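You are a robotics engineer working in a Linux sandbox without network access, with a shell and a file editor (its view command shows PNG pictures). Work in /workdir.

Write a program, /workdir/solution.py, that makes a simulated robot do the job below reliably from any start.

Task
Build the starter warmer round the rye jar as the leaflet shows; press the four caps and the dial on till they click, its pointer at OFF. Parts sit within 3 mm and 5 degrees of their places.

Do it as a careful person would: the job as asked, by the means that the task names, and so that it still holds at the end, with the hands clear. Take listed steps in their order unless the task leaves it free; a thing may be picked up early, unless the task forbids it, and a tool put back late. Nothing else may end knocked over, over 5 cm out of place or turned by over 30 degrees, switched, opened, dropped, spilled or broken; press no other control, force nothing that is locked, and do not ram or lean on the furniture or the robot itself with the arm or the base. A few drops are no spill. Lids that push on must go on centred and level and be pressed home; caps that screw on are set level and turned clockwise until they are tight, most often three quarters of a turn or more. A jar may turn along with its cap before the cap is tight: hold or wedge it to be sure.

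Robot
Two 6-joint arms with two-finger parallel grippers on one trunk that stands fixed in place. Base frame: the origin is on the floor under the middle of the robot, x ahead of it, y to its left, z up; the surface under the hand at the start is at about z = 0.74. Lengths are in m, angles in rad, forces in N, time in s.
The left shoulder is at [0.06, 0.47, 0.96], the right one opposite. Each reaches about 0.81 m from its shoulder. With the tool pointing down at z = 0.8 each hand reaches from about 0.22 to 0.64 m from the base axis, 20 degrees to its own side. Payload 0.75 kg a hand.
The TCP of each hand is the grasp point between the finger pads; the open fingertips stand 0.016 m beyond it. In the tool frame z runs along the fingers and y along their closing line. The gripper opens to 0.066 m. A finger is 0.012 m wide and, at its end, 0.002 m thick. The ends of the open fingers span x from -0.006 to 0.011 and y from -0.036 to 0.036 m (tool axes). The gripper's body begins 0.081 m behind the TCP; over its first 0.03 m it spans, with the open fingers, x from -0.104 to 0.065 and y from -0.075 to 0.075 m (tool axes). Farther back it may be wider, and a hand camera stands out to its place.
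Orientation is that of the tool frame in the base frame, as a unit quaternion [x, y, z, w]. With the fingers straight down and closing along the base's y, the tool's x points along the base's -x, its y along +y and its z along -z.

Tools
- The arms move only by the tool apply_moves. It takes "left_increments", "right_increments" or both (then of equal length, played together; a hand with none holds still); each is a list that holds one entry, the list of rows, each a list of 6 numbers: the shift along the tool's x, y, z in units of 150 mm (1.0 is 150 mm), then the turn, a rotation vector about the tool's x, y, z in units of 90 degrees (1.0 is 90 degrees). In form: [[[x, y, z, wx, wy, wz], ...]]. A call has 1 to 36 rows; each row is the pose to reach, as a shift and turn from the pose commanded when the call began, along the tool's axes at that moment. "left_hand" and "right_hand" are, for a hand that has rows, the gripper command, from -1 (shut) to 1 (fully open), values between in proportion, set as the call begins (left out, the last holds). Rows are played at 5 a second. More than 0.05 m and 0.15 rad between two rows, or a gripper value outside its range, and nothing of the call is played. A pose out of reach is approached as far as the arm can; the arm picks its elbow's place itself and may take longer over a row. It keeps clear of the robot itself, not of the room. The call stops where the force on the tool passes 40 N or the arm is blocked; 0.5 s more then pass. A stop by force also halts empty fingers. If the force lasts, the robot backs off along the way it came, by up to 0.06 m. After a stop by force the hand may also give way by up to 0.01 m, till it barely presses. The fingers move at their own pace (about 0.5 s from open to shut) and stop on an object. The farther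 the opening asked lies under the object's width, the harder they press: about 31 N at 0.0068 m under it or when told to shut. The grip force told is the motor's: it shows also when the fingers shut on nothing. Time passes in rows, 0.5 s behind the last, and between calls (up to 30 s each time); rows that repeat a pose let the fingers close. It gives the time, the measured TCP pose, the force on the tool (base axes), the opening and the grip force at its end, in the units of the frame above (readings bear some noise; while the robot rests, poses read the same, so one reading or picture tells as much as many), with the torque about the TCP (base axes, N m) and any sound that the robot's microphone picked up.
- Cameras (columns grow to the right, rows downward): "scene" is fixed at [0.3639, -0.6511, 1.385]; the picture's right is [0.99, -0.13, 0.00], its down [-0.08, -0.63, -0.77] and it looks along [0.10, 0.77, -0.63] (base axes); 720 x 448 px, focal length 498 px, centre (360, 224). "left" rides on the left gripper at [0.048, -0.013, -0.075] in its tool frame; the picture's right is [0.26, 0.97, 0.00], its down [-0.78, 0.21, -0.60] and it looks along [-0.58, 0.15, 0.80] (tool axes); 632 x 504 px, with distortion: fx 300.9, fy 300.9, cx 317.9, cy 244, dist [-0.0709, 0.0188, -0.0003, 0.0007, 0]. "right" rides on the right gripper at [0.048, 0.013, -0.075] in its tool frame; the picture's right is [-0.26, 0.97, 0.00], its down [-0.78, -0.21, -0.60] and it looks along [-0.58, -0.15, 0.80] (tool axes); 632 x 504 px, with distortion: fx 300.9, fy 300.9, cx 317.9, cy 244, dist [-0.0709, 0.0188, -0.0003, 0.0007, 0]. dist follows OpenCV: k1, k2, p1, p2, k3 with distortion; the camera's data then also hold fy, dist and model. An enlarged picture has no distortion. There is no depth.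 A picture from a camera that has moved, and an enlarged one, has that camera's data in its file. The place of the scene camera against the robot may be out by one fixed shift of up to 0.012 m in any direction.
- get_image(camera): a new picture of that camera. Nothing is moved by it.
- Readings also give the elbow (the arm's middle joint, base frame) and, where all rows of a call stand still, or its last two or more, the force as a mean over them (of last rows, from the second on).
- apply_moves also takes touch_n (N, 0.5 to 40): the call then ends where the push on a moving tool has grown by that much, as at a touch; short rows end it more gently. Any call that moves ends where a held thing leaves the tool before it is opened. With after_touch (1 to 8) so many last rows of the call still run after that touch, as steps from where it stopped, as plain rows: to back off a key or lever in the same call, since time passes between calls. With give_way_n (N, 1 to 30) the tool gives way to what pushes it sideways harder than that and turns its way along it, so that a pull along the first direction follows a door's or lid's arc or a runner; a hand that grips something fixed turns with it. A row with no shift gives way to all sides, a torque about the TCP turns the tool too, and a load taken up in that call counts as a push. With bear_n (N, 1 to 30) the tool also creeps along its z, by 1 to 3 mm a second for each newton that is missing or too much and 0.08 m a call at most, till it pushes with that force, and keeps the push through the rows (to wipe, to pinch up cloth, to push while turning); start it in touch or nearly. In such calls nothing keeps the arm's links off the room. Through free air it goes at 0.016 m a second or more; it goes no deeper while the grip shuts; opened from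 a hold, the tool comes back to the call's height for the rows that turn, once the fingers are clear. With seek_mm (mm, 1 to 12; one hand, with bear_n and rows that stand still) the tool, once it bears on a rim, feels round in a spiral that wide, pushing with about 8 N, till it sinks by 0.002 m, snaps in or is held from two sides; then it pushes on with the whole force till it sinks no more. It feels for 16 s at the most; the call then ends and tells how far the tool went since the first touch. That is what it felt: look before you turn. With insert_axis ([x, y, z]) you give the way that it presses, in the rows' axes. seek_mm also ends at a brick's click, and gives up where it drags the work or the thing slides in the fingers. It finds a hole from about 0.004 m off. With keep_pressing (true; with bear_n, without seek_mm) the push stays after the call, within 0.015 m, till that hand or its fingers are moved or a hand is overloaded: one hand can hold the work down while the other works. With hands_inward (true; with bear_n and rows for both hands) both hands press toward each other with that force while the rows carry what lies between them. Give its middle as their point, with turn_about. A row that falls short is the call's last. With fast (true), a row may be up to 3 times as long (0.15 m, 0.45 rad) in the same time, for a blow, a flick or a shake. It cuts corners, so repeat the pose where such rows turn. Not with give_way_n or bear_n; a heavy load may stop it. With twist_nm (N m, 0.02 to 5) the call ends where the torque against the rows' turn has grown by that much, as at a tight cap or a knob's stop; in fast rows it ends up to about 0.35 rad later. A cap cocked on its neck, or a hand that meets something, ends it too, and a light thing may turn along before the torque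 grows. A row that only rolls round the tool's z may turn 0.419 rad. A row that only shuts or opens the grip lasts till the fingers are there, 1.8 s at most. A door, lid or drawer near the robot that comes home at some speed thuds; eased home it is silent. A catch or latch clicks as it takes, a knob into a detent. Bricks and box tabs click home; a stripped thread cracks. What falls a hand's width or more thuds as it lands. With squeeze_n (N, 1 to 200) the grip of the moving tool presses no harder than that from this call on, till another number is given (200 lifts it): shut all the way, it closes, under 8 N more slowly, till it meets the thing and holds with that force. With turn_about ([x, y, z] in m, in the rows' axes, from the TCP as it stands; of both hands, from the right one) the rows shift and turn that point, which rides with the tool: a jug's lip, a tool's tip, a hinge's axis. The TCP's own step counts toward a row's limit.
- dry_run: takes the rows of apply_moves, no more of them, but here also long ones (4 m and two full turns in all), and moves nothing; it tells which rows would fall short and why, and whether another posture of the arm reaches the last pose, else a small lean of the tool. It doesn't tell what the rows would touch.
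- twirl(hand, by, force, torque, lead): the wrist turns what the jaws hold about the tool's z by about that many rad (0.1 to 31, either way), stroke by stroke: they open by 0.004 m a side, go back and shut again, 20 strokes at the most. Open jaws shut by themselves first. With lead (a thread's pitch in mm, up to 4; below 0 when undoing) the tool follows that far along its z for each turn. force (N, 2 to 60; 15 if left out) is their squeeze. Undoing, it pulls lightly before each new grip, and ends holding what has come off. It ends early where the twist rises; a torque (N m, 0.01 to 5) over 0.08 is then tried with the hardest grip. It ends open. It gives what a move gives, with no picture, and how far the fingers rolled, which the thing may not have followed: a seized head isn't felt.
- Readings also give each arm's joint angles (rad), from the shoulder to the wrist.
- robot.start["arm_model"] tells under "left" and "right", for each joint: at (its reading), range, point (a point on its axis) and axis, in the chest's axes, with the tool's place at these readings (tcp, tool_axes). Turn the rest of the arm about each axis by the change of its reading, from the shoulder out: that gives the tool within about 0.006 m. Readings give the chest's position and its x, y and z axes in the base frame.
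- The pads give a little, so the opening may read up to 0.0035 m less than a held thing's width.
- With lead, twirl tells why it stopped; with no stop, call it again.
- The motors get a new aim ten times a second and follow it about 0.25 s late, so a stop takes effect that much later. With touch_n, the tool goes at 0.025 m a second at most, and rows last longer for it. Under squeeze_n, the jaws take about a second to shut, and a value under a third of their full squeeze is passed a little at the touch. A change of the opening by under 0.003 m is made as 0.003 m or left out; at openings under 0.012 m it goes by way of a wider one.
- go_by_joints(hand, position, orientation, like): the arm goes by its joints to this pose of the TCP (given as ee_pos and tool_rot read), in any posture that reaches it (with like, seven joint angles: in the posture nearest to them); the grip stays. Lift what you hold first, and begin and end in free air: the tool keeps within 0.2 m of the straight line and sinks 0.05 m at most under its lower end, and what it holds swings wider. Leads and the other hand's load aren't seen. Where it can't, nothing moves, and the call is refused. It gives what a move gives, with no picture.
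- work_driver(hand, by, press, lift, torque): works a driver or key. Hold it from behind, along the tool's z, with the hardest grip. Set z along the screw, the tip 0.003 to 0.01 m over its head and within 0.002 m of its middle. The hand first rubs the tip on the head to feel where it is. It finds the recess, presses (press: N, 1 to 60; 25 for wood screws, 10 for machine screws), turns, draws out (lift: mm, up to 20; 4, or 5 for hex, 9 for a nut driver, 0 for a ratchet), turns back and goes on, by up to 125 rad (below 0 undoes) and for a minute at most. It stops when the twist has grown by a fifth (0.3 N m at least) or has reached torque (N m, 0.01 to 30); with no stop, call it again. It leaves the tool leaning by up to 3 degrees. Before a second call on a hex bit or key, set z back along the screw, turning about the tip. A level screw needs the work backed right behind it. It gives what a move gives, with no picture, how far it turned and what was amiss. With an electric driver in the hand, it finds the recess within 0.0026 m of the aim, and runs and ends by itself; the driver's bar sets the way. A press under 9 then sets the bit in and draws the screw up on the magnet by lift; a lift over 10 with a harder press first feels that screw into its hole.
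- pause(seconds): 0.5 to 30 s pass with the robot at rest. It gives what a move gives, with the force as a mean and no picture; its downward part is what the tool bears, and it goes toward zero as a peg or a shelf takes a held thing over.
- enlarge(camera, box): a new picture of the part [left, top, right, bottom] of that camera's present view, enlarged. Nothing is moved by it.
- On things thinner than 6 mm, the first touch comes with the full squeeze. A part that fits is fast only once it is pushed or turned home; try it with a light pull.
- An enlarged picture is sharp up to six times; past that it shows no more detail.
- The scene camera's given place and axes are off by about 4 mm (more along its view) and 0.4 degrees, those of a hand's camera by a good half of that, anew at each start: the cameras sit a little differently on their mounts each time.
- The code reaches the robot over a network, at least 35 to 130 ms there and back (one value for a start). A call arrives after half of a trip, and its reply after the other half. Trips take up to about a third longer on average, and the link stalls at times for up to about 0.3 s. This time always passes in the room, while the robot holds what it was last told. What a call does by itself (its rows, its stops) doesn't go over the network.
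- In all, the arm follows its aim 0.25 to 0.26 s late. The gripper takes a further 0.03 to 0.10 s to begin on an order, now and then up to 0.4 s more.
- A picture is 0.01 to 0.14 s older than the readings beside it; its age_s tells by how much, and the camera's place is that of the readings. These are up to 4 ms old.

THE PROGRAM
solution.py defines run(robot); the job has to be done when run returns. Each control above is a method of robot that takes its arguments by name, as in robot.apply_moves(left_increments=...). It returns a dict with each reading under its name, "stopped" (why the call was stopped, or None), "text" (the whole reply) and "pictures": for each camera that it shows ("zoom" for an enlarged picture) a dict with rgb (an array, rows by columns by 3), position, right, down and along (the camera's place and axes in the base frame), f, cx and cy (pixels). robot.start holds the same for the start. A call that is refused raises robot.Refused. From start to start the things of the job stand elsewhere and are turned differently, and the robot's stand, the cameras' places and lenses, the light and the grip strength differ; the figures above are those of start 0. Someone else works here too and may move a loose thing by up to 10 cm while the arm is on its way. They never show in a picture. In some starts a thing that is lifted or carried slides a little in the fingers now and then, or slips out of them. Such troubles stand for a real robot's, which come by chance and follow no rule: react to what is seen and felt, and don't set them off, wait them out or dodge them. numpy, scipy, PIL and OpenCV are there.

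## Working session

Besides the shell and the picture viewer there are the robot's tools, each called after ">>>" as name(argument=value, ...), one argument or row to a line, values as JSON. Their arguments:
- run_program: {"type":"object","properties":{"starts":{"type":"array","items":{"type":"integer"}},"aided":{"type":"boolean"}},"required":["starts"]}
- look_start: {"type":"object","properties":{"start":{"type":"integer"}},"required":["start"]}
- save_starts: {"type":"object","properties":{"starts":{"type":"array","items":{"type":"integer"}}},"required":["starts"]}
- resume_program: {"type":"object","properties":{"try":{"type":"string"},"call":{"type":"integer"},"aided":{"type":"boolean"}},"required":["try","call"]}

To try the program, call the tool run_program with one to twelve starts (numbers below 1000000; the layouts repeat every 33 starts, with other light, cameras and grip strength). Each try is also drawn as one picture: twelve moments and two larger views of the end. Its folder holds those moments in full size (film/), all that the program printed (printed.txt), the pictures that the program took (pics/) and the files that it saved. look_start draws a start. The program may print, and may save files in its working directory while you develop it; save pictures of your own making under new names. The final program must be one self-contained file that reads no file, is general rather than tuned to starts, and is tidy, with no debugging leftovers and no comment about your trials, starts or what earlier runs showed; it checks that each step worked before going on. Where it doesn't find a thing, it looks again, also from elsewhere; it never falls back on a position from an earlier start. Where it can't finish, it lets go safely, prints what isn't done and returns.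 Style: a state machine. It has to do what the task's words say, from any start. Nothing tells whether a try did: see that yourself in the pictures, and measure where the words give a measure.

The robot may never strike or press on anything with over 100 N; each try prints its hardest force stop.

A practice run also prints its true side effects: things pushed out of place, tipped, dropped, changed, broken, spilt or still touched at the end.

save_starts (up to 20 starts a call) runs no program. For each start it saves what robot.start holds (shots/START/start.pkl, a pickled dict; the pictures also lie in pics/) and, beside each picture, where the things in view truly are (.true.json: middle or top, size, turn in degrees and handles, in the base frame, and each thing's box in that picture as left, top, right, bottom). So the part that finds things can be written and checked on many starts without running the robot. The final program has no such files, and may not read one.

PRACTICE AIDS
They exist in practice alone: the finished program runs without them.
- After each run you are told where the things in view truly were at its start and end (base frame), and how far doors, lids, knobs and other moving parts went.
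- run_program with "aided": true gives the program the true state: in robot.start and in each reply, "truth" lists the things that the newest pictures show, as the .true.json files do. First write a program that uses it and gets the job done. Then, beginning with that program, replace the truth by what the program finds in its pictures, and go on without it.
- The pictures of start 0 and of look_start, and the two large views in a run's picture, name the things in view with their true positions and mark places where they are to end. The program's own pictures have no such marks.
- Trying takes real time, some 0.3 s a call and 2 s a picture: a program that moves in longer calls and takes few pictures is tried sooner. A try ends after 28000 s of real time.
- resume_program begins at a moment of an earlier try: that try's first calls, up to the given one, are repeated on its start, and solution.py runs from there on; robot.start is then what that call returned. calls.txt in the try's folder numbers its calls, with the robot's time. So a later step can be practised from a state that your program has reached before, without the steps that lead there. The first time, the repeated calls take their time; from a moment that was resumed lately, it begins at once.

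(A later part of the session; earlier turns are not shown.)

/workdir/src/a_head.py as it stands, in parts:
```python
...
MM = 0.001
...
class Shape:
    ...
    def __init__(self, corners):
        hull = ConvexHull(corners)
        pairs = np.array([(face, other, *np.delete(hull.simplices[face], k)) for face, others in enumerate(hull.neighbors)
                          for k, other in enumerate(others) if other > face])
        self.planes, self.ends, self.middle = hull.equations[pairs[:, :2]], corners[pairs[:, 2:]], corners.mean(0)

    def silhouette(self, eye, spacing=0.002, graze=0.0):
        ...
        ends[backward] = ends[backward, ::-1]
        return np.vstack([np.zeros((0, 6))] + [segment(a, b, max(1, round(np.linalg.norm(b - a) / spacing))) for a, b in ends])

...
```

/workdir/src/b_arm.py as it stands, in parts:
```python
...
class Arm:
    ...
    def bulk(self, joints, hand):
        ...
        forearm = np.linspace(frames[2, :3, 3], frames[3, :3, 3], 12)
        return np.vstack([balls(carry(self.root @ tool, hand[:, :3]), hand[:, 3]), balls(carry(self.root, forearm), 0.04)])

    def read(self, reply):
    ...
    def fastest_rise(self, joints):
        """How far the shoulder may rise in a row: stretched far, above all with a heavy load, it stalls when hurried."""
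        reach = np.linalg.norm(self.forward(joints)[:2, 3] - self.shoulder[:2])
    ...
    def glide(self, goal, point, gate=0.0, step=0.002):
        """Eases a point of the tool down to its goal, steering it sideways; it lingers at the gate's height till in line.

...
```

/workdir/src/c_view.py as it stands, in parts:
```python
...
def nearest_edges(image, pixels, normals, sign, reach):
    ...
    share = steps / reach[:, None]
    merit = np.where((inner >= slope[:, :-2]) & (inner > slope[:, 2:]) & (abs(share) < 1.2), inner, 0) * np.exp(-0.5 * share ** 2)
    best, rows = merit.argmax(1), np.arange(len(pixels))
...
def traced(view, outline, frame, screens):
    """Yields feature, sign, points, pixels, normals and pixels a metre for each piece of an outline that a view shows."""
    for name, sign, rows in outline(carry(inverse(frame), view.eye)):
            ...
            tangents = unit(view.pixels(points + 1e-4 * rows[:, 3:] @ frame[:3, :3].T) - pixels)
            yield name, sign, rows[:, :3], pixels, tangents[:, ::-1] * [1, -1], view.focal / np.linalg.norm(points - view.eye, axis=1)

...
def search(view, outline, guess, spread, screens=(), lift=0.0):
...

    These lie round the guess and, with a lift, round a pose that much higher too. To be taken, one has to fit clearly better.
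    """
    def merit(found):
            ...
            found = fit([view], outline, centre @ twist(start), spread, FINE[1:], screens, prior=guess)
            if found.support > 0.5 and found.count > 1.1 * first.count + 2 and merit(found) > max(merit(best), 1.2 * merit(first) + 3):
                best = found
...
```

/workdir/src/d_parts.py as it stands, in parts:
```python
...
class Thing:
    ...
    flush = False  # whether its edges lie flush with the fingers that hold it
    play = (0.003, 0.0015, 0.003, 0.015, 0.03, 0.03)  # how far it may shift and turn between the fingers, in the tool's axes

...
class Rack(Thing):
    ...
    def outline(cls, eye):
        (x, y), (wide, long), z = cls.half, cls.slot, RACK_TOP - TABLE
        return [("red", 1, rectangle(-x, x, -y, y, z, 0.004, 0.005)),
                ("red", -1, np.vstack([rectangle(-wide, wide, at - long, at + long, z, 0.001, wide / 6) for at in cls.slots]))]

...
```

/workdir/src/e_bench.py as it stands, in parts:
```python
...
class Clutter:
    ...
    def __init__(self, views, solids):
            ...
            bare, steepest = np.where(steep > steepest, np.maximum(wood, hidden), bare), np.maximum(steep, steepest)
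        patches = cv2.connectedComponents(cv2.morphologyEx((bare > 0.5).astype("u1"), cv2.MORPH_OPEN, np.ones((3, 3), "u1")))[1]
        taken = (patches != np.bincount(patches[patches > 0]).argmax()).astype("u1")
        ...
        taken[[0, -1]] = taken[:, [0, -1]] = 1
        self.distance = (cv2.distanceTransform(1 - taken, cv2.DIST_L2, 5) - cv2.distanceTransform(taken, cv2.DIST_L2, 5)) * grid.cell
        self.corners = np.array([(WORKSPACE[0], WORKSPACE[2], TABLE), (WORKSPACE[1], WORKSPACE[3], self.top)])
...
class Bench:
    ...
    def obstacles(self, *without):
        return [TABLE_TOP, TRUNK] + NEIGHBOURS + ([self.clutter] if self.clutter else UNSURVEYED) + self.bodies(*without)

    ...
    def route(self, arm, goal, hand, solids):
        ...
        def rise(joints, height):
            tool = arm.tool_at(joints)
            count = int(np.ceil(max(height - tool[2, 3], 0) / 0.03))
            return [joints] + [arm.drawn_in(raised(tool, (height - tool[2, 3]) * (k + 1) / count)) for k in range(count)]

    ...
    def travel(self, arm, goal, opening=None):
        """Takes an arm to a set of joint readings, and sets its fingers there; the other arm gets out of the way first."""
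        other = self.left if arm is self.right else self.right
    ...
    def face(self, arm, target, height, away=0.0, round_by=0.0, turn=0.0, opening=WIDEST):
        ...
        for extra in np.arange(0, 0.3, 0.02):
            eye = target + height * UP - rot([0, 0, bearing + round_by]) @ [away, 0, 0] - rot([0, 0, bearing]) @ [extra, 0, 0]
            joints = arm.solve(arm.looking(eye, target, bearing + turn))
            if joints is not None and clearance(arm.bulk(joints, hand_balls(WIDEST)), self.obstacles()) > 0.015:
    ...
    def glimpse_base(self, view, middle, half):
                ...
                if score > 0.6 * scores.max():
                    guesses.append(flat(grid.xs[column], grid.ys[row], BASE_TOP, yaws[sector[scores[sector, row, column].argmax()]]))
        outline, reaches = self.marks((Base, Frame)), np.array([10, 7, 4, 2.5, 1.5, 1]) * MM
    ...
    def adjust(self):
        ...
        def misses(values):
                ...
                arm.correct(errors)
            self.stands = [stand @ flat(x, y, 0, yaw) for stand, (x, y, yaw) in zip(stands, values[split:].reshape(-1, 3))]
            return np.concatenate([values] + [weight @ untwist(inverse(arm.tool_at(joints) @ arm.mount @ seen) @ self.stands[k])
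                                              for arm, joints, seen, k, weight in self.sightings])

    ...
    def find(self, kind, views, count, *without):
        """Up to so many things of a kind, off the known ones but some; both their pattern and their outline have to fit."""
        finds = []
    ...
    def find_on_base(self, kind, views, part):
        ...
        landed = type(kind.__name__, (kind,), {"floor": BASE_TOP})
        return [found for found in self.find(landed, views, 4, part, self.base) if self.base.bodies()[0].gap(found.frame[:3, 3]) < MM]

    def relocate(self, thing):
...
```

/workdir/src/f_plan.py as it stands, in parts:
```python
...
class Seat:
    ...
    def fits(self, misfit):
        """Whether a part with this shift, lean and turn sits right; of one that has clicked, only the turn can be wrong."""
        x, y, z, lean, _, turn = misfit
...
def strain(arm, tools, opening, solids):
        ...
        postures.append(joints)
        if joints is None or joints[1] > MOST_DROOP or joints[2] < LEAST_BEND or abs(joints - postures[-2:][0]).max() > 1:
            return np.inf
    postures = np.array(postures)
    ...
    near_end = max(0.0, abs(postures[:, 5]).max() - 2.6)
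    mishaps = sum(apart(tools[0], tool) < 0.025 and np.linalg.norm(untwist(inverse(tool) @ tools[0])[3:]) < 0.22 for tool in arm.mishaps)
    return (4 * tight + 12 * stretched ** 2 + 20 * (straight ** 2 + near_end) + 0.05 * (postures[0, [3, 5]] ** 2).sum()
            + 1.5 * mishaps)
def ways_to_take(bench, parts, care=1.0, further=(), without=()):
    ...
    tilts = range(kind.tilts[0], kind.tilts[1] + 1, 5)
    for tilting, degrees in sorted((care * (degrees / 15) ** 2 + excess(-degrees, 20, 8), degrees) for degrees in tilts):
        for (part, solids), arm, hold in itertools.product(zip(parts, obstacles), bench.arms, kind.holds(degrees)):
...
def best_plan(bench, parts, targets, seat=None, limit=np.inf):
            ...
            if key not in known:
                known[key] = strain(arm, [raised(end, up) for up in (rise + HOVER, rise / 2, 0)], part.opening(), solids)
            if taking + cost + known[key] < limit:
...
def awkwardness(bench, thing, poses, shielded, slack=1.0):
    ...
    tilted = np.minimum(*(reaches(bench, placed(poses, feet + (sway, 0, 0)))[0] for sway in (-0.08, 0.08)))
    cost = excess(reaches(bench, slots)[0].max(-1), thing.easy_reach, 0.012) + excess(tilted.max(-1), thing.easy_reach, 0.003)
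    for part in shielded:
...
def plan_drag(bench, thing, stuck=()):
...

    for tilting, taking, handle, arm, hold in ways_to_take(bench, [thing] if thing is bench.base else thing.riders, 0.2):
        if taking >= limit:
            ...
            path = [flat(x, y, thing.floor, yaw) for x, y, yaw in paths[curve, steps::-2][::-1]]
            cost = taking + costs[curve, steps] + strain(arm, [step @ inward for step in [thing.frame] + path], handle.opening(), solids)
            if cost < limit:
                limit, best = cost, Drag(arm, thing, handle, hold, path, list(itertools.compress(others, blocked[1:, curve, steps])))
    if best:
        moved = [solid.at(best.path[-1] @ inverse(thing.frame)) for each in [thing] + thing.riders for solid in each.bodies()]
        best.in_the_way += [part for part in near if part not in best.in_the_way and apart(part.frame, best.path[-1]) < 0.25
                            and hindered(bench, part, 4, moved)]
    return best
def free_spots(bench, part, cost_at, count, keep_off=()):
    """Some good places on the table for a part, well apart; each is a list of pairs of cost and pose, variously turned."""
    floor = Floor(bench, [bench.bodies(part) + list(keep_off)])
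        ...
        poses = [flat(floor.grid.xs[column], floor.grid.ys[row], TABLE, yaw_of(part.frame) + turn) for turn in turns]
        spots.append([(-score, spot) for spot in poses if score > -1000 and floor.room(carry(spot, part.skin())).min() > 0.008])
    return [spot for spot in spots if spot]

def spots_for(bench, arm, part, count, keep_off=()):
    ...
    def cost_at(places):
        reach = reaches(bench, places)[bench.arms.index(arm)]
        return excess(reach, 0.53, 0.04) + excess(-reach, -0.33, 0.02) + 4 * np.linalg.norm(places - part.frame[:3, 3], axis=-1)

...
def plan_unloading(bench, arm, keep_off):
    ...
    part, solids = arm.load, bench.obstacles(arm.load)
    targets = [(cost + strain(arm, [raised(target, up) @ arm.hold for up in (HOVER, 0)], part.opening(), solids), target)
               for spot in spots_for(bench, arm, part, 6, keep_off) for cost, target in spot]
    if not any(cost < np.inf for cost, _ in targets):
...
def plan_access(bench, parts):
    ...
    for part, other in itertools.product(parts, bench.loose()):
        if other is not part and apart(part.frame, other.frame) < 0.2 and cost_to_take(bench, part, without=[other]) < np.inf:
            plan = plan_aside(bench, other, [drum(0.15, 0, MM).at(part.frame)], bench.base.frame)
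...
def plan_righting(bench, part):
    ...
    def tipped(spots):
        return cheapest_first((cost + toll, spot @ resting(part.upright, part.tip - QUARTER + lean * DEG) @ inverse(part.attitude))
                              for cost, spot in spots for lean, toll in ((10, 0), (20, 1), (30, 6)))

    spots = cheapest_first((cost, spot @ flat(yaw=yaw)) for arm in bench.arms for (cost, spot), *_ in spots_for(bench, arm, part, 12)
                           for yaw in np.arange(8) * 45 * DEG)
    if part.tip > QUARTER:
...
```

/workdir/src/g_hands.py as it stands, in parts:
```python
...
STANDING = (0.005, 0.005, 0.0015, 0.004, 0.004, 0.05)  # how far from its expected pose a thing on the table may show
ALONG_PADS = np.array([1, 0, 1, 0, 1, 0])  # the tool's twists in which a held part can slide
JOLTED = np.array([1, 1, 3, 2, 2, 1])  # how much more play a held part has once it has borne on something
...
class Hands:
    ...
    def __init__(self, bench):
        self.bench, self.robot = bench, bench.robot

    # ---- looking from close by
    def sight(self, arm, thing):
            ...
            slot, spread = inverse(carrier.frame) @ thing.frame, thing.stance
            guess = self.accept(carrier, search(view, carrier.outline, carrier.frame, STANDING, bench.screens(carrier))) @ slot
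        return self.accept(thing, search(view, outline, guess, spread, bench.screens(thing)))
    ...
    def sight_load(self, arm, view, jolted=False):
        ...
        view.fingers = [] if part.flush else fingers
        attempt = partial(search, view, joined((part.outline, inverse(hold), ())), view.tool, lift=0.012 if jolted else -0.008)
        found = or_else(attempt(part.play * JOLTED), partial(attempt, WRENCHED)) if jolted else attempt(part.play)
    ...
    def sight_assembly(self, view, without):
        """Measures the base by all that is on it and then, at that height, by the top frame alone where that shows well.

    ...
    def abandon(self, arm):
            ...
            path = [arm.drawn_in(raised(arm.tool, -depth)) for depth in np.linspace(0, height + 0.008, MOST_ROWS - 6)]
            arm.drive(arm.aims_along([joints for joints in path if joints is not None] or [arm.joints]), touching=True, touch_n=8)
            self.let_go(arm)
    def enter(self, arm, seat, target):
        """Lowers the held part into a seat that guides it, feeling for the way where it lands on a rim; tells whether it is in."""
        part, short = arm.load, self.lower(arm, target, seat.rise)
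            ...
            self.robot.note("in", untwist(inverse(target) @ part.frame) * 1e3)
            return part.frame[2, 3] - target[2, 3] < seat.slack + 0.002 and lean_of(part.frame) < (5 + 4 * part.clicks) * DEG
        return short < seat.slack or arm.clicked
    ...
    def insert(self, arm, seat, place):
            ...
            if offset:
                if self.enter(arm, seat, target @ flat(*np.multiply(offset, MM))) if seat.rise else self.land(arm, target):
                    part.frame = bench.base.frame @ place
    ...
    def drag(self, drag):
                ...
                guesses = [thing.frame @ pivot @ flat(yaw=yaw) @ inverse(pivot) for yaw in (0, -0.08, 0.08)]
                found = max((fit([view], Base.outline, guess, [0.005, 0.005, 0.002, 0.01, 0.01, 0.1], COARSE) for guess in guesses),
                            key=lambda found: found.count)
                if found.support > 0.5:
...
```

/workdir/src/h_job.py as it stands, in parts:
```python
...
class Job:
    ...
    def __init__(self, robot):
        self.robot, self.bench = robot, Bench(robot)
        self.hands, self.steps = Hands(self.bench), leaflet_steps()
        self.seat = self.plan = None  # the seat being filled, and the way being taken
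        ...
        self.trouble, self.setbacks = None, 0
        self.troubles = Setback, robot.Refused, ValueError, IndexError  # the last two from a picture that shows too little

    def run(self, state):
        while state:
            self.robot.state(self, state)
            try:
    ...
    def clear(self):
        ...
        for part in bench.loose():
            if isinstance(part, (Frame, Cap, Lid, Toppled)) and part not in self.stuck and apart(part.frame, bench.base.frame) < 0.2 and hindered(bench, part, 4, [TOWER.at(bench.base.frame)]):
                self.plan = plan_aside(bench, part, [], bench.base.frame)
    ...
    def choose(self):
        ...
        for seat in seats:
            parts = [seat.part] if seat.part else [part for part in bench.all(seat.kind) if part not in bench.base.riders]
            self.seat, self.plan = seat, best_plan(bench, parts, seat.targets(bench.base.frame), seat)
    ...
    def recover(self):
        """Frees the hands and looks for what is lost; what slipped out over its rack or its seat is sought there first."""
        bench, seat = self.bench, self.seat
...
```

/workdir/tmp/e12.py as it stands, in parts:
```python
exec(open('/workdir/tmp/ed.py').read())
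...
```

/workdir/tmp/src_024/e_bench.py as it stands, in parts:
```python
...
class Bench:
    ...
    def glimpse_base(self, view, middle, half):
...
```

```bash
cd /workdir && sleep 20 && cat > tmp/tidy.py <<'EOF'
exec(open('/workdir/tmp/ed.py').read())
A,B,C,D,E,F,G,H='a_head.py b_arm.py c_view.py d_parts.py e_bench.py f_plan.py g_hands.py h_job.py'.split()
sub(A,'''        pairs = np.array([(face, other, *np.delete(hull.simplices[face], k)) for face, others in enumerate(hull.neighbors)
                          for k, other in enumerate(others) if other > face])''','''        pairs = np.array([(face, other, *np.delete(hull.simplices[face], k))
                          for face, others in enumerate(hull.neighbors)
                          for k, other in enumerate(others) if other > face])''')
sub(A,'''        return np.vstack([np.zeros((0, 6))] + [segment(a, b, max(1, round(np.linalg.norm(b - a) / spacing))) for a, b in ends])''',
'''        edges = [segment(a, b, max(1, round(np.linalg.norm(b - a) / spacing))) for a, b in ends]
        return np.vstack([np.zeros((0, 6))] + edges)''')
sub(B,'''        return np.vstack([balls(carry(self.root @ tool, hand[:, :3]), hand[:, 3]), balls(carry(self.root, forearm), 0.04)])''',
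'''        return np.vstack([balls(carry(self.root @ tool, hand[:, :3]), hand[:, 3]),
                          balls(carry(self.root, forearm), 0.04)])''')
sub(B,'''"""How far the shoulder may rise in a row: stretched far, above all with a heavy load, it stalls when hurried."""''','''"""How far the shoulder may rise in a row: stretched far, above all with a load, it stalls when hurried."""''')
sub(B,'''"""Eases a point of the tool down to its goal, steering it sideways; it lingers at the gate's height till in line.''','''"""Eases a point of the tool down to its goal, steering it; it lingers at the gate's height till in line.''')
sub(C,'''    merit = np.where((inner >= slope[:, :-2]) & (inner > slope[:, 2:]) & (abs(share) < 1.2), inner, 0) * np.exp(-0.5 * share ** 2)''',
'''    peaks = (inner >= slope[:, :-2]) & (inner > slope[:, 2:]) & (abs(share) < 1.2)
    merit = np.where(peaks, inner, 0) * np.exp(-0.5 * share ** 2)''')
sub(C,'''"""Yields feature, sign, points, pixels, normals and pixels a metre for each piece of an outline that a view shows."""''','''"""Yields feature, sign, points, pixels, normals and pixels a metre for each piece of an outline in view."""''')
sub(C,'''            yield name, sign, rows[:, :3], pixels, tangents[:, ::-1] * [1, -1], view.focal / np.linalg.norm(points - view.eye, axis=1)''',
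'''            scales = view.focal / np.linalg.norm(points - view.eye, axis=1)
            yield name, sign, rows[:, :3], pixels, tangents[:, ::-1] * [1, -1], scales''')
sub(C,'''    These lie round the guess and, with a lift, round a pose that much higher too. To be taken, one has to fit clearly better.''',
'''    These lie round the guess and, with a lift, round a pose that much higher too. To be taken, one has to fit
    clearly better.''')
sub(C,'''            if found.support > 0.5 and found.count > 1.1 * first.count + 2 and merit(found) > max(merit(best), 1.2 * merit(first) + 3):''',
'''            fuller = found.support > 0.5 and found.count > 1.1 * first.count + 2
            if fuller and merit(found) > max(merit(best), 1.2 * merit(first) + 3):''')
sub(D,'''    play = (0.003, 0.0015, 0.003, 0.015, 0.03, 0.03)  # how far it may shift and turn between the fingers, in the tool's axes''','''    play = (0.003, 0.0015, 0.003, 0.015, 0.03, 0.03)  # how far it may shift and turn in the fingers, in tool axes''')
sub(D,'''        return [("red", 1, rectangle(-x, x, -y, y, z, 0.004, 0.005)),
                ("red", -1, np.vstack([rectangle(-wide, wide, at - long, at + long, z, 0.001, wide / 6) for at in cls.slots]))]''',
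'''        slots = [rectangle(-wide, wide, at - long, at + long, z, 0.001, wide / 6) for at in cls.slots]
        return [("red", 1, rectangle(-x, x, -y, y, z, 0.004, 0.005)), ("red", -1, np.vstack(slots))]''')
sub(E,'''        patches = cv2.connectedComponents(cv2.morphologyEx((bare > 0.5).astype("u1"), cv2.MORPH_OPEN, np.ones((3, 3), "u1")))[1]''',
'''        bare = cv2.morphologyEx((bare > 0.5).astype("u1"), cv2.MORPH_OPEN, np.ones((3, 3), "u1"))
        patches = cv2.connectedComponents(bare)[1]''')
sub(E,'''        self.distance = (cv2.distanceTransform(1 - taken, cv2.DIST_L2, 5) - cv2.distanceTransform(taken, cv2.DIST_L2, 5)) * grid.cell''',
'''        outside, inside = (cv2.distanceTransform(cells, cv2.DIST_L2, 5) for cells in (1 - taken, taken))
        self.distance = (outside - inside) * grid.cell''')
sub(E,'''        return [TABLE_TOP, TRUNK] + NEIGHBOURS + ([self.clutter] if self.clutter else UNSURVEYED) + self.bodies(*without)''',
'''        unknown = [self.clutter] if self.clutter else UNSURVEYED
        return [TABLE_TOP, TRUNK] + NEIGHBOURS + unknown + self.bodies(*without)''')
sub(E,'''            count = int(np.ceil(max(height - tool[2, 3], 0) / 0.03))
            return [joints] + [arm.drawn_in(raised(tool, (height - tool[2, 3]) * (k + 1) / count)) for k in range(count)]''',
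'''            climb = max(height - tool[2, 3], 0)
            count = int(np.ceil(climb / 0.03))
            return [joints] + [arm.drawn_in(raised(tool, climb * (k + 1) / count)) for k in range(count)]''')
sub(E,'''"""Takes an arm to a set of joint readings, and sets its fingers there; the other arm gets out of the way first."""''','''"""Takes an arm to a set of joint readings and sets its fingers there, with the other arm out of the way."""''')
sub(E,'''            eye = target + height * UP - rot([0, 0, bearing + round_by]) @ [away, 0, 0] - rot([0, 0, bearing]) @ [extra, 0, 0]
            joints = arm.solve(arm.looking(eye, target, bearing + turn))''',
'''            back = rot([0, 0, bearing + round_by]) @ [away, 0, 0] + rot([0, 0, bearing]) @ [extra, 0, 0]
            joints = arm.solve(arm.looking(target + height * UP - back, target, bearing + turn))''')
sub(E,'''                    guesses.append(flat(grid.xs[column], grid.ys[row], BASE_TOP, yaws[sector[scores[sector, row, column].argmax()]]))''',
'''                    yaw = yaws[sector[scores[sector, row, column].argmax()]]
                    guesses.append(flat(grid.xs[column], grid.ys[row], BASE_TOP, yaw))''')
sub(E,'''            self.stands = [stand @ flat(x, y, 0, yaw) for stand, (x, y, yaw) in zip(stands, values[split:].reshape(-1, 3))]
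            return np.concatenate([values] + [weight @ untwist(inverse(arm.tool_at(joints) @ arm.mount @ seen) @ self.stands[k])
                                              for arm, joints, seen, k, weight in self.sightings])''',
'''            shifts = values[split:].reshape(-1, 3)
            self.stands = [stand @ flat(x, y, 0, yaw) for stand, (x, y, yaw) in zip(stands, shifts)]
            errors = [weight @ untwist(inverse(arm.tool_at(joints) @ arm.mount @ seen) @ self.stands[k])
                      for arm, joints, seen, k, weight in self.sightings]
            return np.concatenate([values] + errors)''')
sub(E,'''"""Up to so many things of a kind, off the known ones but some; both their pattern and their outline have to fit."""''','''"""Up to so many things of a kind, off the known ones but some; their pattern and outline have to fit."""''')
sub(E,'''        return [found for found in self.find(landed, views, 4, part, self.base) if self.base.bodies()[0].gap(found.frame[:3, 3]) < MM]''',
'''        return [found for found in self.find(landed, views, 4, part, self.base)
                if self.base.bodies()[0].gap(found.frame[:3, 3]) < MM]''')
sub(F,'''"""Whether a part with this shift, lean and turn sits right; of one that has clicked, only the turn can be wrong."""''','''"""Whether a part with this shift, lean and turn sits right; once clicked, only its turn can be wrong."""''')
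sub(F,'''        if joints is None or joints[1] > MOST_DROOP or joints[2] < LEAST_BEND or abs(joints - postures[-2:][0]).max() > 1:
            return np.inf''','''        if joints is None or joints[1] > MOST_DROOP or joints[2] < LEAST_BEND:
            return np.inf
        if abs(joints - postures[-2:][0]).max() > 1:
            return np.inf''')
sub(F,'''    mishaps = sum(apart(tools[0], tool) < 0.025 and np.linalg.norm(untwist(inverse(tool) @ tools[0])[3:]) < 0.22 for tool in arm.mishaps)''',
'''    mishaps = sum(apart(tools[0], tool) < 0.025 and np.linalg.norm(untwist(inverse(tool) @ tools[0])[3:]) < 0.22
                  for tool in arm.mishaps)''')
sub(F,'''    for tilting, degrees in sorted((care * (degrees / 15) ** 2 + excess(-degrees, 20, 8), degrees) for degrees in tilts):''',
'''    for tilting, degrees in sorted((care * (tilt / 15) ** 2 + excess(-tilt, 20, 8), tilt) for tilt in tilts):''')
sub(F,'''                known[key] = strain(arm, [raised(end, up) for up in (rise + HOVER, rise / 2, 0)], part.opening(), solids)''',
'''                tools = [raised(end, up) for up in (rise + HOVER, rise / 2, 0)]
                known[key] = strain(arm, tools, part.opening(), solids)''')
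sub(F,'''    cost = excess(reaches(bench, slots)[0].max(-1), thing.easy_reach, 0.012) + excess(tilted.max(-1), thing.easy_reach, 0.003)''',
'''    cost = (excess(reaches(bench, slots)[0].max(-1), thing.easy_reach, 0.012)
            + excess(tilted.max(-1), thing.easy_reach, 0.003))''')
sub(F,'''    for tilting, taking, handle, arm, hold in ways_to_take(bench, [thing] if thing is bench.base else thing.riders, 0.2):''',
'''    for _, taking, handle, arm, hold in ways_to_take(bench, [thing] if thing is bench.base else thing.riders, 0.2):''')
sub(F,'''            cost = taking + costs[curve, steps] + strain(arm, [step @ inward for step in [thing.frame] + path], handle.opening(), solids)
            if cost < limit:
                limit, best = cost, Drag(arm, thing, handle, hold, path, list(itertools.compress(others, blocked[1:, curve, steps])))''',
'''            tools = [step @ inward for step in [thing.frame] + path]
            cost = taking + costs[curve, steps] + strain(arm, tools, handle.opening(), solids)
            if cost < limit:
                in_the_way = list(itertools.compress(others, blocked[1:, curve, steps]))
                limit, best = cost, Drag(arm, thing, handle, hold, path, in_the_way)''')
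sub(F,'''        moved = [solid.at(best.path[-1] @ inverse(thing.frame)) for each in [thing] + thing.riders for solid in each.bodies()]
        best.in_the_way += [part for part in near if part not in best.in_the_way and apart(part.frame, best.path[-1]) < 0.25
                            and hindered(bench, part, 4, moved)]''',
'''        end = best.path[-1]
        moved = [solid.at(end @ inverse(thing.frame)) for each in [thing] + thing.riders for solid in each.bodies()]
        best.in_the_way += [part for part in near if part not in best.in_the_way
                            and apart(part.frame, end) < 0.25 and hindered(bench, part, 4, moved)]''')
sub(F,'''"""Some good places on the table for a part, well apart; each is a list of pairs of cost and pose, variously turned."""''','''"""Some good places on the table for a part, well apart; each is a list of cost and pose at various turns."""''')
sub(F,'''        spots.append([(-score, spot) for spot in poses if score > -1000 and floor.room(carry(spot, part.skin())).min() > 0.008])''',
'''        spots.append([(-score, spot) for spot in poses
                      if score > -1000 and floor.room(carry(spot, part.skin())).min() > 0.008])''')
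sub(F,'''        return excess(reach, 0.53, 0.04) + excess(-reach, -0.33, 0.02) + 4 * np.linalg.norm(places - part.frame[:3, 3], axis=-1)''',
'''        distance = np.linalg.norm(places - part.frame[:3, 3], axis=-1)
        return excess(reach, 0.53, 0.04) + excess(-reach, -0.33, 0.02) + 4 * distance''')
sub(F,'''    targets = [(cost + strain(arm, [raised(target, up) @ arm.hold for up in (HOVER, 0)], part.opening(), solids), target)
               for spot in spots_for(bench, arm, part, 6, keep_off) for cost, target in spot]''',
'''    targets = [(cost + strain(arm, [raised(end, up) @ arm.hold for up in (HOVER, 0)], part.opening(), solids), end)
               for spot in spots_for(bench, arm, part, 6, keep_off) for cost, end in spot]''')
sub(F,'''        if other is not part and apart(part.frame, other.frame) < 0.2 and cost_to_take(bench, part, without=[other]) < np.inf:''',
'''        beside = other is not part and apart(part.frame, other.frame) < 0.2
        if beside and cost_to_take(bench, part, without=[other]) < np.inf:''')
sub(F,'''        return cheapest_first((cost + toll, spot @ resting(part.upright, part.tip - QUARTER + lean * DEG) @ inverse(part.attitude))
                              for cost, spot in spots for lean, toll in ((10, 0), (20, 1), (30, 6)))''',
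'''        turns = [(toll, resting(part.upright, part.tip - QUARTER + lean * DEG) @ inverse(part.attitude))
                 for lean, toll in ((10, 0), (20, 1), (30, 6))]
        return cheapest_first((cost + toll, spot @ turn) for cost, spot in spots for toll, turn in turns)''')
sub(F,'''    spots = cheapest_first((cost, spot @ flat(yaw=yaw)) for arm in bench.arms for (cost, spot), *_ in spots_for(bench, arm, part, 12)
                           for yaw in np.arange(8) * 45 * DEG)''',
'''    spots = cheapest_first((cost, spot @ flat(yaw=yaw)) for arm in bench.arms
                           for (cost, spot), *_ in spots_for(bench, arm, part, 12) for yaw in np.arange(8) * 45 * DEG)''')
sub(G,'''            guess = self.accept(carrier, search(view, carrier.outline, carrier.frame, STANDING, bench.screens(carrier))) @ slot''',
'''            rack = search(view, carrier.outline, carrier.frame, STANDING, bench.screens(carrier))
            guess = self.accept(carrier, rack) @ slot''')
sub(G,'''        attempt = partial(search, view, joined((part.outline, inverse(hold), ())), view.tool, lift=0.012 if jolted else -0.008)''',
'''        outline = joined((part.outline, inverse(hold), ()))
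        attempt = partial(search, view, outline, view.tool, lift=0.012 if jolted else -0.008)''')
sub(G,'''"""Measures the base by all that is on it and then, at that height, by the top frame alone where that shows well.''','''"""Measures the base by all that is on it and then, at that height, by the top frame alone if that shows well.''')
sub(G,'''            arm.drive(arm.aims_along([joints for joints in path if joints is not None] or [arm.joints]), touching=True, touch_n=8)''',
'''            path = [joints for joints in path if joints is not None] or [arm.joints]
            arm.drive(arm.aims_along(path), touching=True, touch_n=8)''')
sub(G,'''"""Lowers the held part into a seat that guides it, feeling for the way where it lands on a rim; tells whether it is in."""''','''"""Lowers the held part into a seat that guides it, feeling round where it meets a rim; tells if it is in."""''')
sub(G,'''            return part.frame[2, 3] - target[2, 3] < seat.slack + 0.002 and lean_of(part.frame) < (5 + 4 * part.clicks) * DEG''',
'''            upright = lean_of(part.frame) < (9 if part.clicks else 5) * DEG
            return upright and part.frame[2, 3] - target[2, 3] < seat.slack + 0.002''')
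sub(G,'''                if self.enter(arm, seat, target @ flat(*np.multiply(offset, MM))) if seat.rise else self.land(arm, target):''',
'''                aim = target @ flat(*np.multiply(offset, MM))
                if self.enter(arm, seat, aim) if seat.rise else self.land(arm, target):''')
sub(G,'''                found = max((fit([view], Base.outline, guess, [0.005, 0.005, 0.002, 0.01, 0.01, 0.1], COARSE) for guess in guesses),
                            key=lambda found: found.count)''','''                fits = [fit([view], Base.outline, guess, DRAGGED, COARSE) for guess in guesses]
                found = max(fits, key=lambda found: found.count)''')
sub(G,'''ALONG_PADS = np''','''DRAGGED = (0.005, 0.005, 0.002, 0.01, 0.01, 0.1)  # the same for the base while it is dragged
ALONG_PADS = np''')
sub(H,'''        self.troubles = Setback, robot.Refused, ValueError, IndexError  # the last two from a picture that shows too little''',
'''        self.troubles = Setback, robot.Refused, ValueError, IndexError  # the last two: a picture shows too little''')
sub(H,'''            if isinstance(part, (Frame, Cap, Lid, Toppled)) and part not in self.stuck and apart(part.frame, bench.base.frame) < 0.2 and hindered(bench, part, 4, [TOWER.at(bench.base.frame)]):''',
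'''            later = isinstance(part, (Frame, Cap, Lid, Toppled)) and part not in self.stuck
            near = apart(part.frame, bench.base.frame) < 0.2
            if later and near and hindered(bench, part, 4, [TOWER.at(bench.base.frame)]):''')
sub(H,'''            parts = [seat.part] if seat.part else [part for part in bench.all(seat.kind) if part not in bench.base.riders]''',
'''            waiting = [part for part in bench.all(seat.kind) if part not in bench.base.riders]
            parts = [seat.part] if seat.part else waiting''')
sub(H,'''"""Frees the hands and looks for what is lost; what slipped out over its rack or its seat is sought there first."""''','''"""Frees the hands and looks for what is lost; what slipped out over a rack or seat is sought there first."""''')
sub(H,'''        self.robot, self.bench = robot, Bench(robot)
''','''        self.bench = Bench(robot)
        self.robot = robot  # dev
''')
sub(G,'''        self.bench, self.robot = bench, bench.robot
''','''        self.bench = bench
        self.robot = bench.robot  # dev
''')
sub(H,'''    def run(self, state):
        while state:''','''    def run(self, state):
        """Goes from state to state; a step that has not worked leads to recovery."""
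        while state:''')
EOF
python3 tmp/tidy.py && cat > build.py <<'EOF'
import sys,glob
src=''.join(open(f).read() for f in sorted(glob.glob('/workdir/src/*.py')))
if sys.argv[1]!='final':
    src+=open('/workdir/dev.py').read()+'\n'+open(sys.argv[1]).read()
else:
    src=''.join(l for l in src.splitlines(True) if not any(k in l for k in ('robot.note(','robot.state(','# dev')))
open(sys.argv[2] if len(sys.argv)>2 else '/workdir/solution.py','w').write(src)
compile(src,'solution.py','exec'); print(len(src.split('\n')),'lines')
EOF
python3 build.py final tmp/final.py && awk 'length>120 {print FNR": "$0}' tmp/final.py; cat tmp/syn_200.txt; head -20 lab.py
```

```text
2461 lines
200 ok worst 4 [post rack l t-0 21mm 3deg] [pane rack l t-0 38mm 14deg] (Pla l1) [base l t-0 75mm -7deg] Dia:l0 Pla:l0 <moved jar> Jar:l3 Pos:l2 Pos:l0 Pos:l0 Pos:l1 Pan:l3 Pan:l2 Pan:l1 Pan:l3 Fra:r1 Cap:r1 Cap:l3 Cap:r0 Cap:l3 Lid:r4 [0.548 0.613] [(38, 14), (21, 3)] 18s
201 ok worst 5 [base r t15 19mm 3deg] (Cap r1) [base l t-10 33mm 8deg] [base r t-0 6mm -3deg] [base l t10 5mm -3deg] Dia:l1 Pla:l1 Jar:r1 Pos:l3 Pos:l0 Pos:l0 Pos:l0 Pan:l4 Pan:l3 Pan:l1 Pan:l1 Fra:r0 Cap:r1 Cap:r0 Cap:r5 Cap:r2 Lid:r1 [0.558 0.593] [(0, 0), (0, 0)] 34s
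202 ok worst 5 (Cap r1) [base l t20 174mm 86deg] [base l t-0 40mm 3deg] Dia:l2 Pla:l0 Jar:r1 Pos:l0 Pos:l0 Pos:l0 Pos:l0 Pan:l1 Pan:l1 Pan:l1 Pan:l1 Fra:r0 Cap:r1 <moved cap> Cap:r0 Cap:r5 Cap:r2 Lid:r3 [0.502 0.592] [(0, 0), (0, 0)] 26s
"""offline helpers: exec(open('/workdir/lab.py').read())"""
import glob as _g, pickle, sys, json, time
for _f in sorted(_g.glob('/workdir/src/*.py')): exec(compile(open(_f).read(),_f,'exec'))
from PIL import Image, ImageDraw
np.set_printoptions(precision=3,suppress=True,linewidth=200)
def overlay(view,items,k=1,im=None):
    im=cv2.resize(view.rgb,None,fx=k,fy=k,interpolation=cv2.INTER_CUBIC) if im is None else im
    for pts,col in items:
        for u in view.pixels(np.asarray(pts).reshape(-1,3)):
            if np.all(abs(u)<5e3): cv2.circle(im,tuple(int(a) for a in np.round(((u+.5)*k-.5)*16)),16,col,-1,cv2.LINE_AA,4)
    return im
def wire(solid,n=12):
    h=ConvexHull(solid.corners);P=[]
    for i,s in enumerate(h.simplices):
        for j,nb in enumerate(h.neighbors[i]):
            if nb>i and abs(h.equations[i,:3]@h.equations[nb,:3])<.9999:
                a,b=solid.corners[np.delete(s,j)];P.append(a+np.linspace(0,1,n)[:,None]*(b-a))
    return np.vstack(P)
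def tile(ims,out='/workdir/tmp/a.png',cols=3,labels=None):
    h=max(i.shape[0] for i in ims);w=max(i.shape[1] for i in ims);M=np.zeros((h*((len(ims)+cols-1)//cols),w*cols,3),'u1')
```

```bash
cd /workdir && cat > tmp/lint.py <<'EOF'
import ast,sys,collections,re
src=open(sys.argv[1]).read();t=ast.parse(src)
words=collections.Counter(re.findall(r'[A-Za-z_]\w*',re.sub(r'"""[\s\S]*?"""|#.*','',src)))
for n in ast.walk(t):
    if isinstance(n,(ast.FunctionDef,ast.ClassDef)) and words[n.name]<2 and not n.name.startswith('__'): print('unused def',n.name)
    if isinstance(n,(ast.Import,ast.ImportFrom)):
        for a in n.names:
            if words[a.asname or a.name]<2: print('unused import',a.name)
    if isinstance(n,ast.Attribute) and isinstance(n.ctx,ast.Store) and words[n.attr]<2: print('unused attr',n.attr)
    if isinstance(n,ast.FunctionDef):
        st={x.id for x in ast.walk(n) if isinstance(x,ast.Name) and isinstance(x.ctx,ast.Store)}|{a.arg for a in n.args.args}
        ld={x.id for x in ast.walk(n) if isinstance(x,ast.Name) and isinstance(x.ctx,ast.Load)}
        u=st-ld-{'_','self','cls','eye'}
        if u: print(n.name,n.lineno,u)
for n in t.body+[x for c in t.body if isinstance(c,ast.ClassDef) for x in c.body]:
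    if isinstance(n,ast.Assign):
        for x in ast.walk(n):
            if isinstance(x,ast.Name) and isinstance(x.ctx,ast.Store) and words[x.id]<2: print('unused const',x.id)
EOF
python3 tmp/lint.py tmp/final.py; rm -f resume.txt; python3 build.py exp/r_job.py; sleep 100; cat tmp/syn_200.txt | cut -c1-330
```

```text
toppled 1168 {'lowest', 'tip', 'width', 'name', 'upright', 'outline'}
turned 916 {'views'}
2564 lines
200 ok worst 4 [post rack l t-0 21mm 3deg] [pane rack l t-0 38mm 14deg] (Pla l1) [base l t-0 75mm -7deg] Dia:l0 Pla:l0 <moved jar> Jar:l3 Pos:l2 Pos:l0 Pos:l0 Pos:l1 Pan:l3 Pan:l2 Pan:l1 Pan:l3 Fra:r1 Cap:r1 Cap:l3 Cap:r0 Cap:l3 Lid:r4 [0.548 0.613] [(38, 14), (21, 3)] 18s
201 ok worst 5 [base r t15 19mm 3deg] (Cap r1) [base l t-10 33mm 8deg] [base r t-0 6mm -3deg] [base l t10 5mm -3deg] Dia:l1 Pla:l1 Jar:r1 Pos:l3 Pos:l0 Pos:l0 Pos:l0 Pan:l4 Pan:l3 Pan:l1 Pan:l1 Fra:r0 Cap:r1 Cap:r0 Cap:r5 Cap:r2 Lid:r1 [0.558 0.593] [(0, 0), (0, 0)] 34s
202 ok worst 5 (Cap r1) [base l t20 174mm 86deg] [base l t-0 40mm 3deg] Dia:l2 Pla:l0 Jar:r1 Pos:l0 Pos:l0 Pos:l0 Pos:l0 Pan:l1 Pan:l1 Pan:l1 Pan:l1 Fra:r0 Cap:r1 <moved cap> Cap:r0 Cap:r5 Cap:r2 Lid:r3 [0.502 0.592] [(0, 0), (0, 0)] 26s
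203 ok worst 3 (Pla l1) [pane rack l t-0 67mm 21deg] [pane rack l t-0 35mm -10deg] (Pla l2) [base r t35 77mm -1deg] <moved dial> Dia:l1 Pla:l1 (Jar l3) Jar:l0 Pos:l1 Pos:l0 Pos:l0 Pos:l0 Pan:l1 Pan:l1 Pan:l1 Pan:l1 Fra:r2 Cap:r2 Cap:r0 (Cap r0) Cap:l1 (Cap r0) Cap:l2 Lid:r3 [0.523 0.633] [(31, 10), (0, 0)] 56s
204 ok worst 5 [pane rack l t-0 39mm 10deg] (Cap l1) (Cap r2) [base l t-0 101mm 15deg] (Dia l1) Dia:r0 <moved heat plate> Pla:l0 (Jar l4) Jar:l0 Pos:l1 Pos:l0 Pos:l0 Pos:l0 Pan:l2 Pan:l1 Pan:l1 Pan:l1 Fra:r1 Cap:l1 Cap:r0 Cap:r5 Cap:r2 Lid:r3 [0.518 0.603] [(39, 10), (0, 0)] 48s
```

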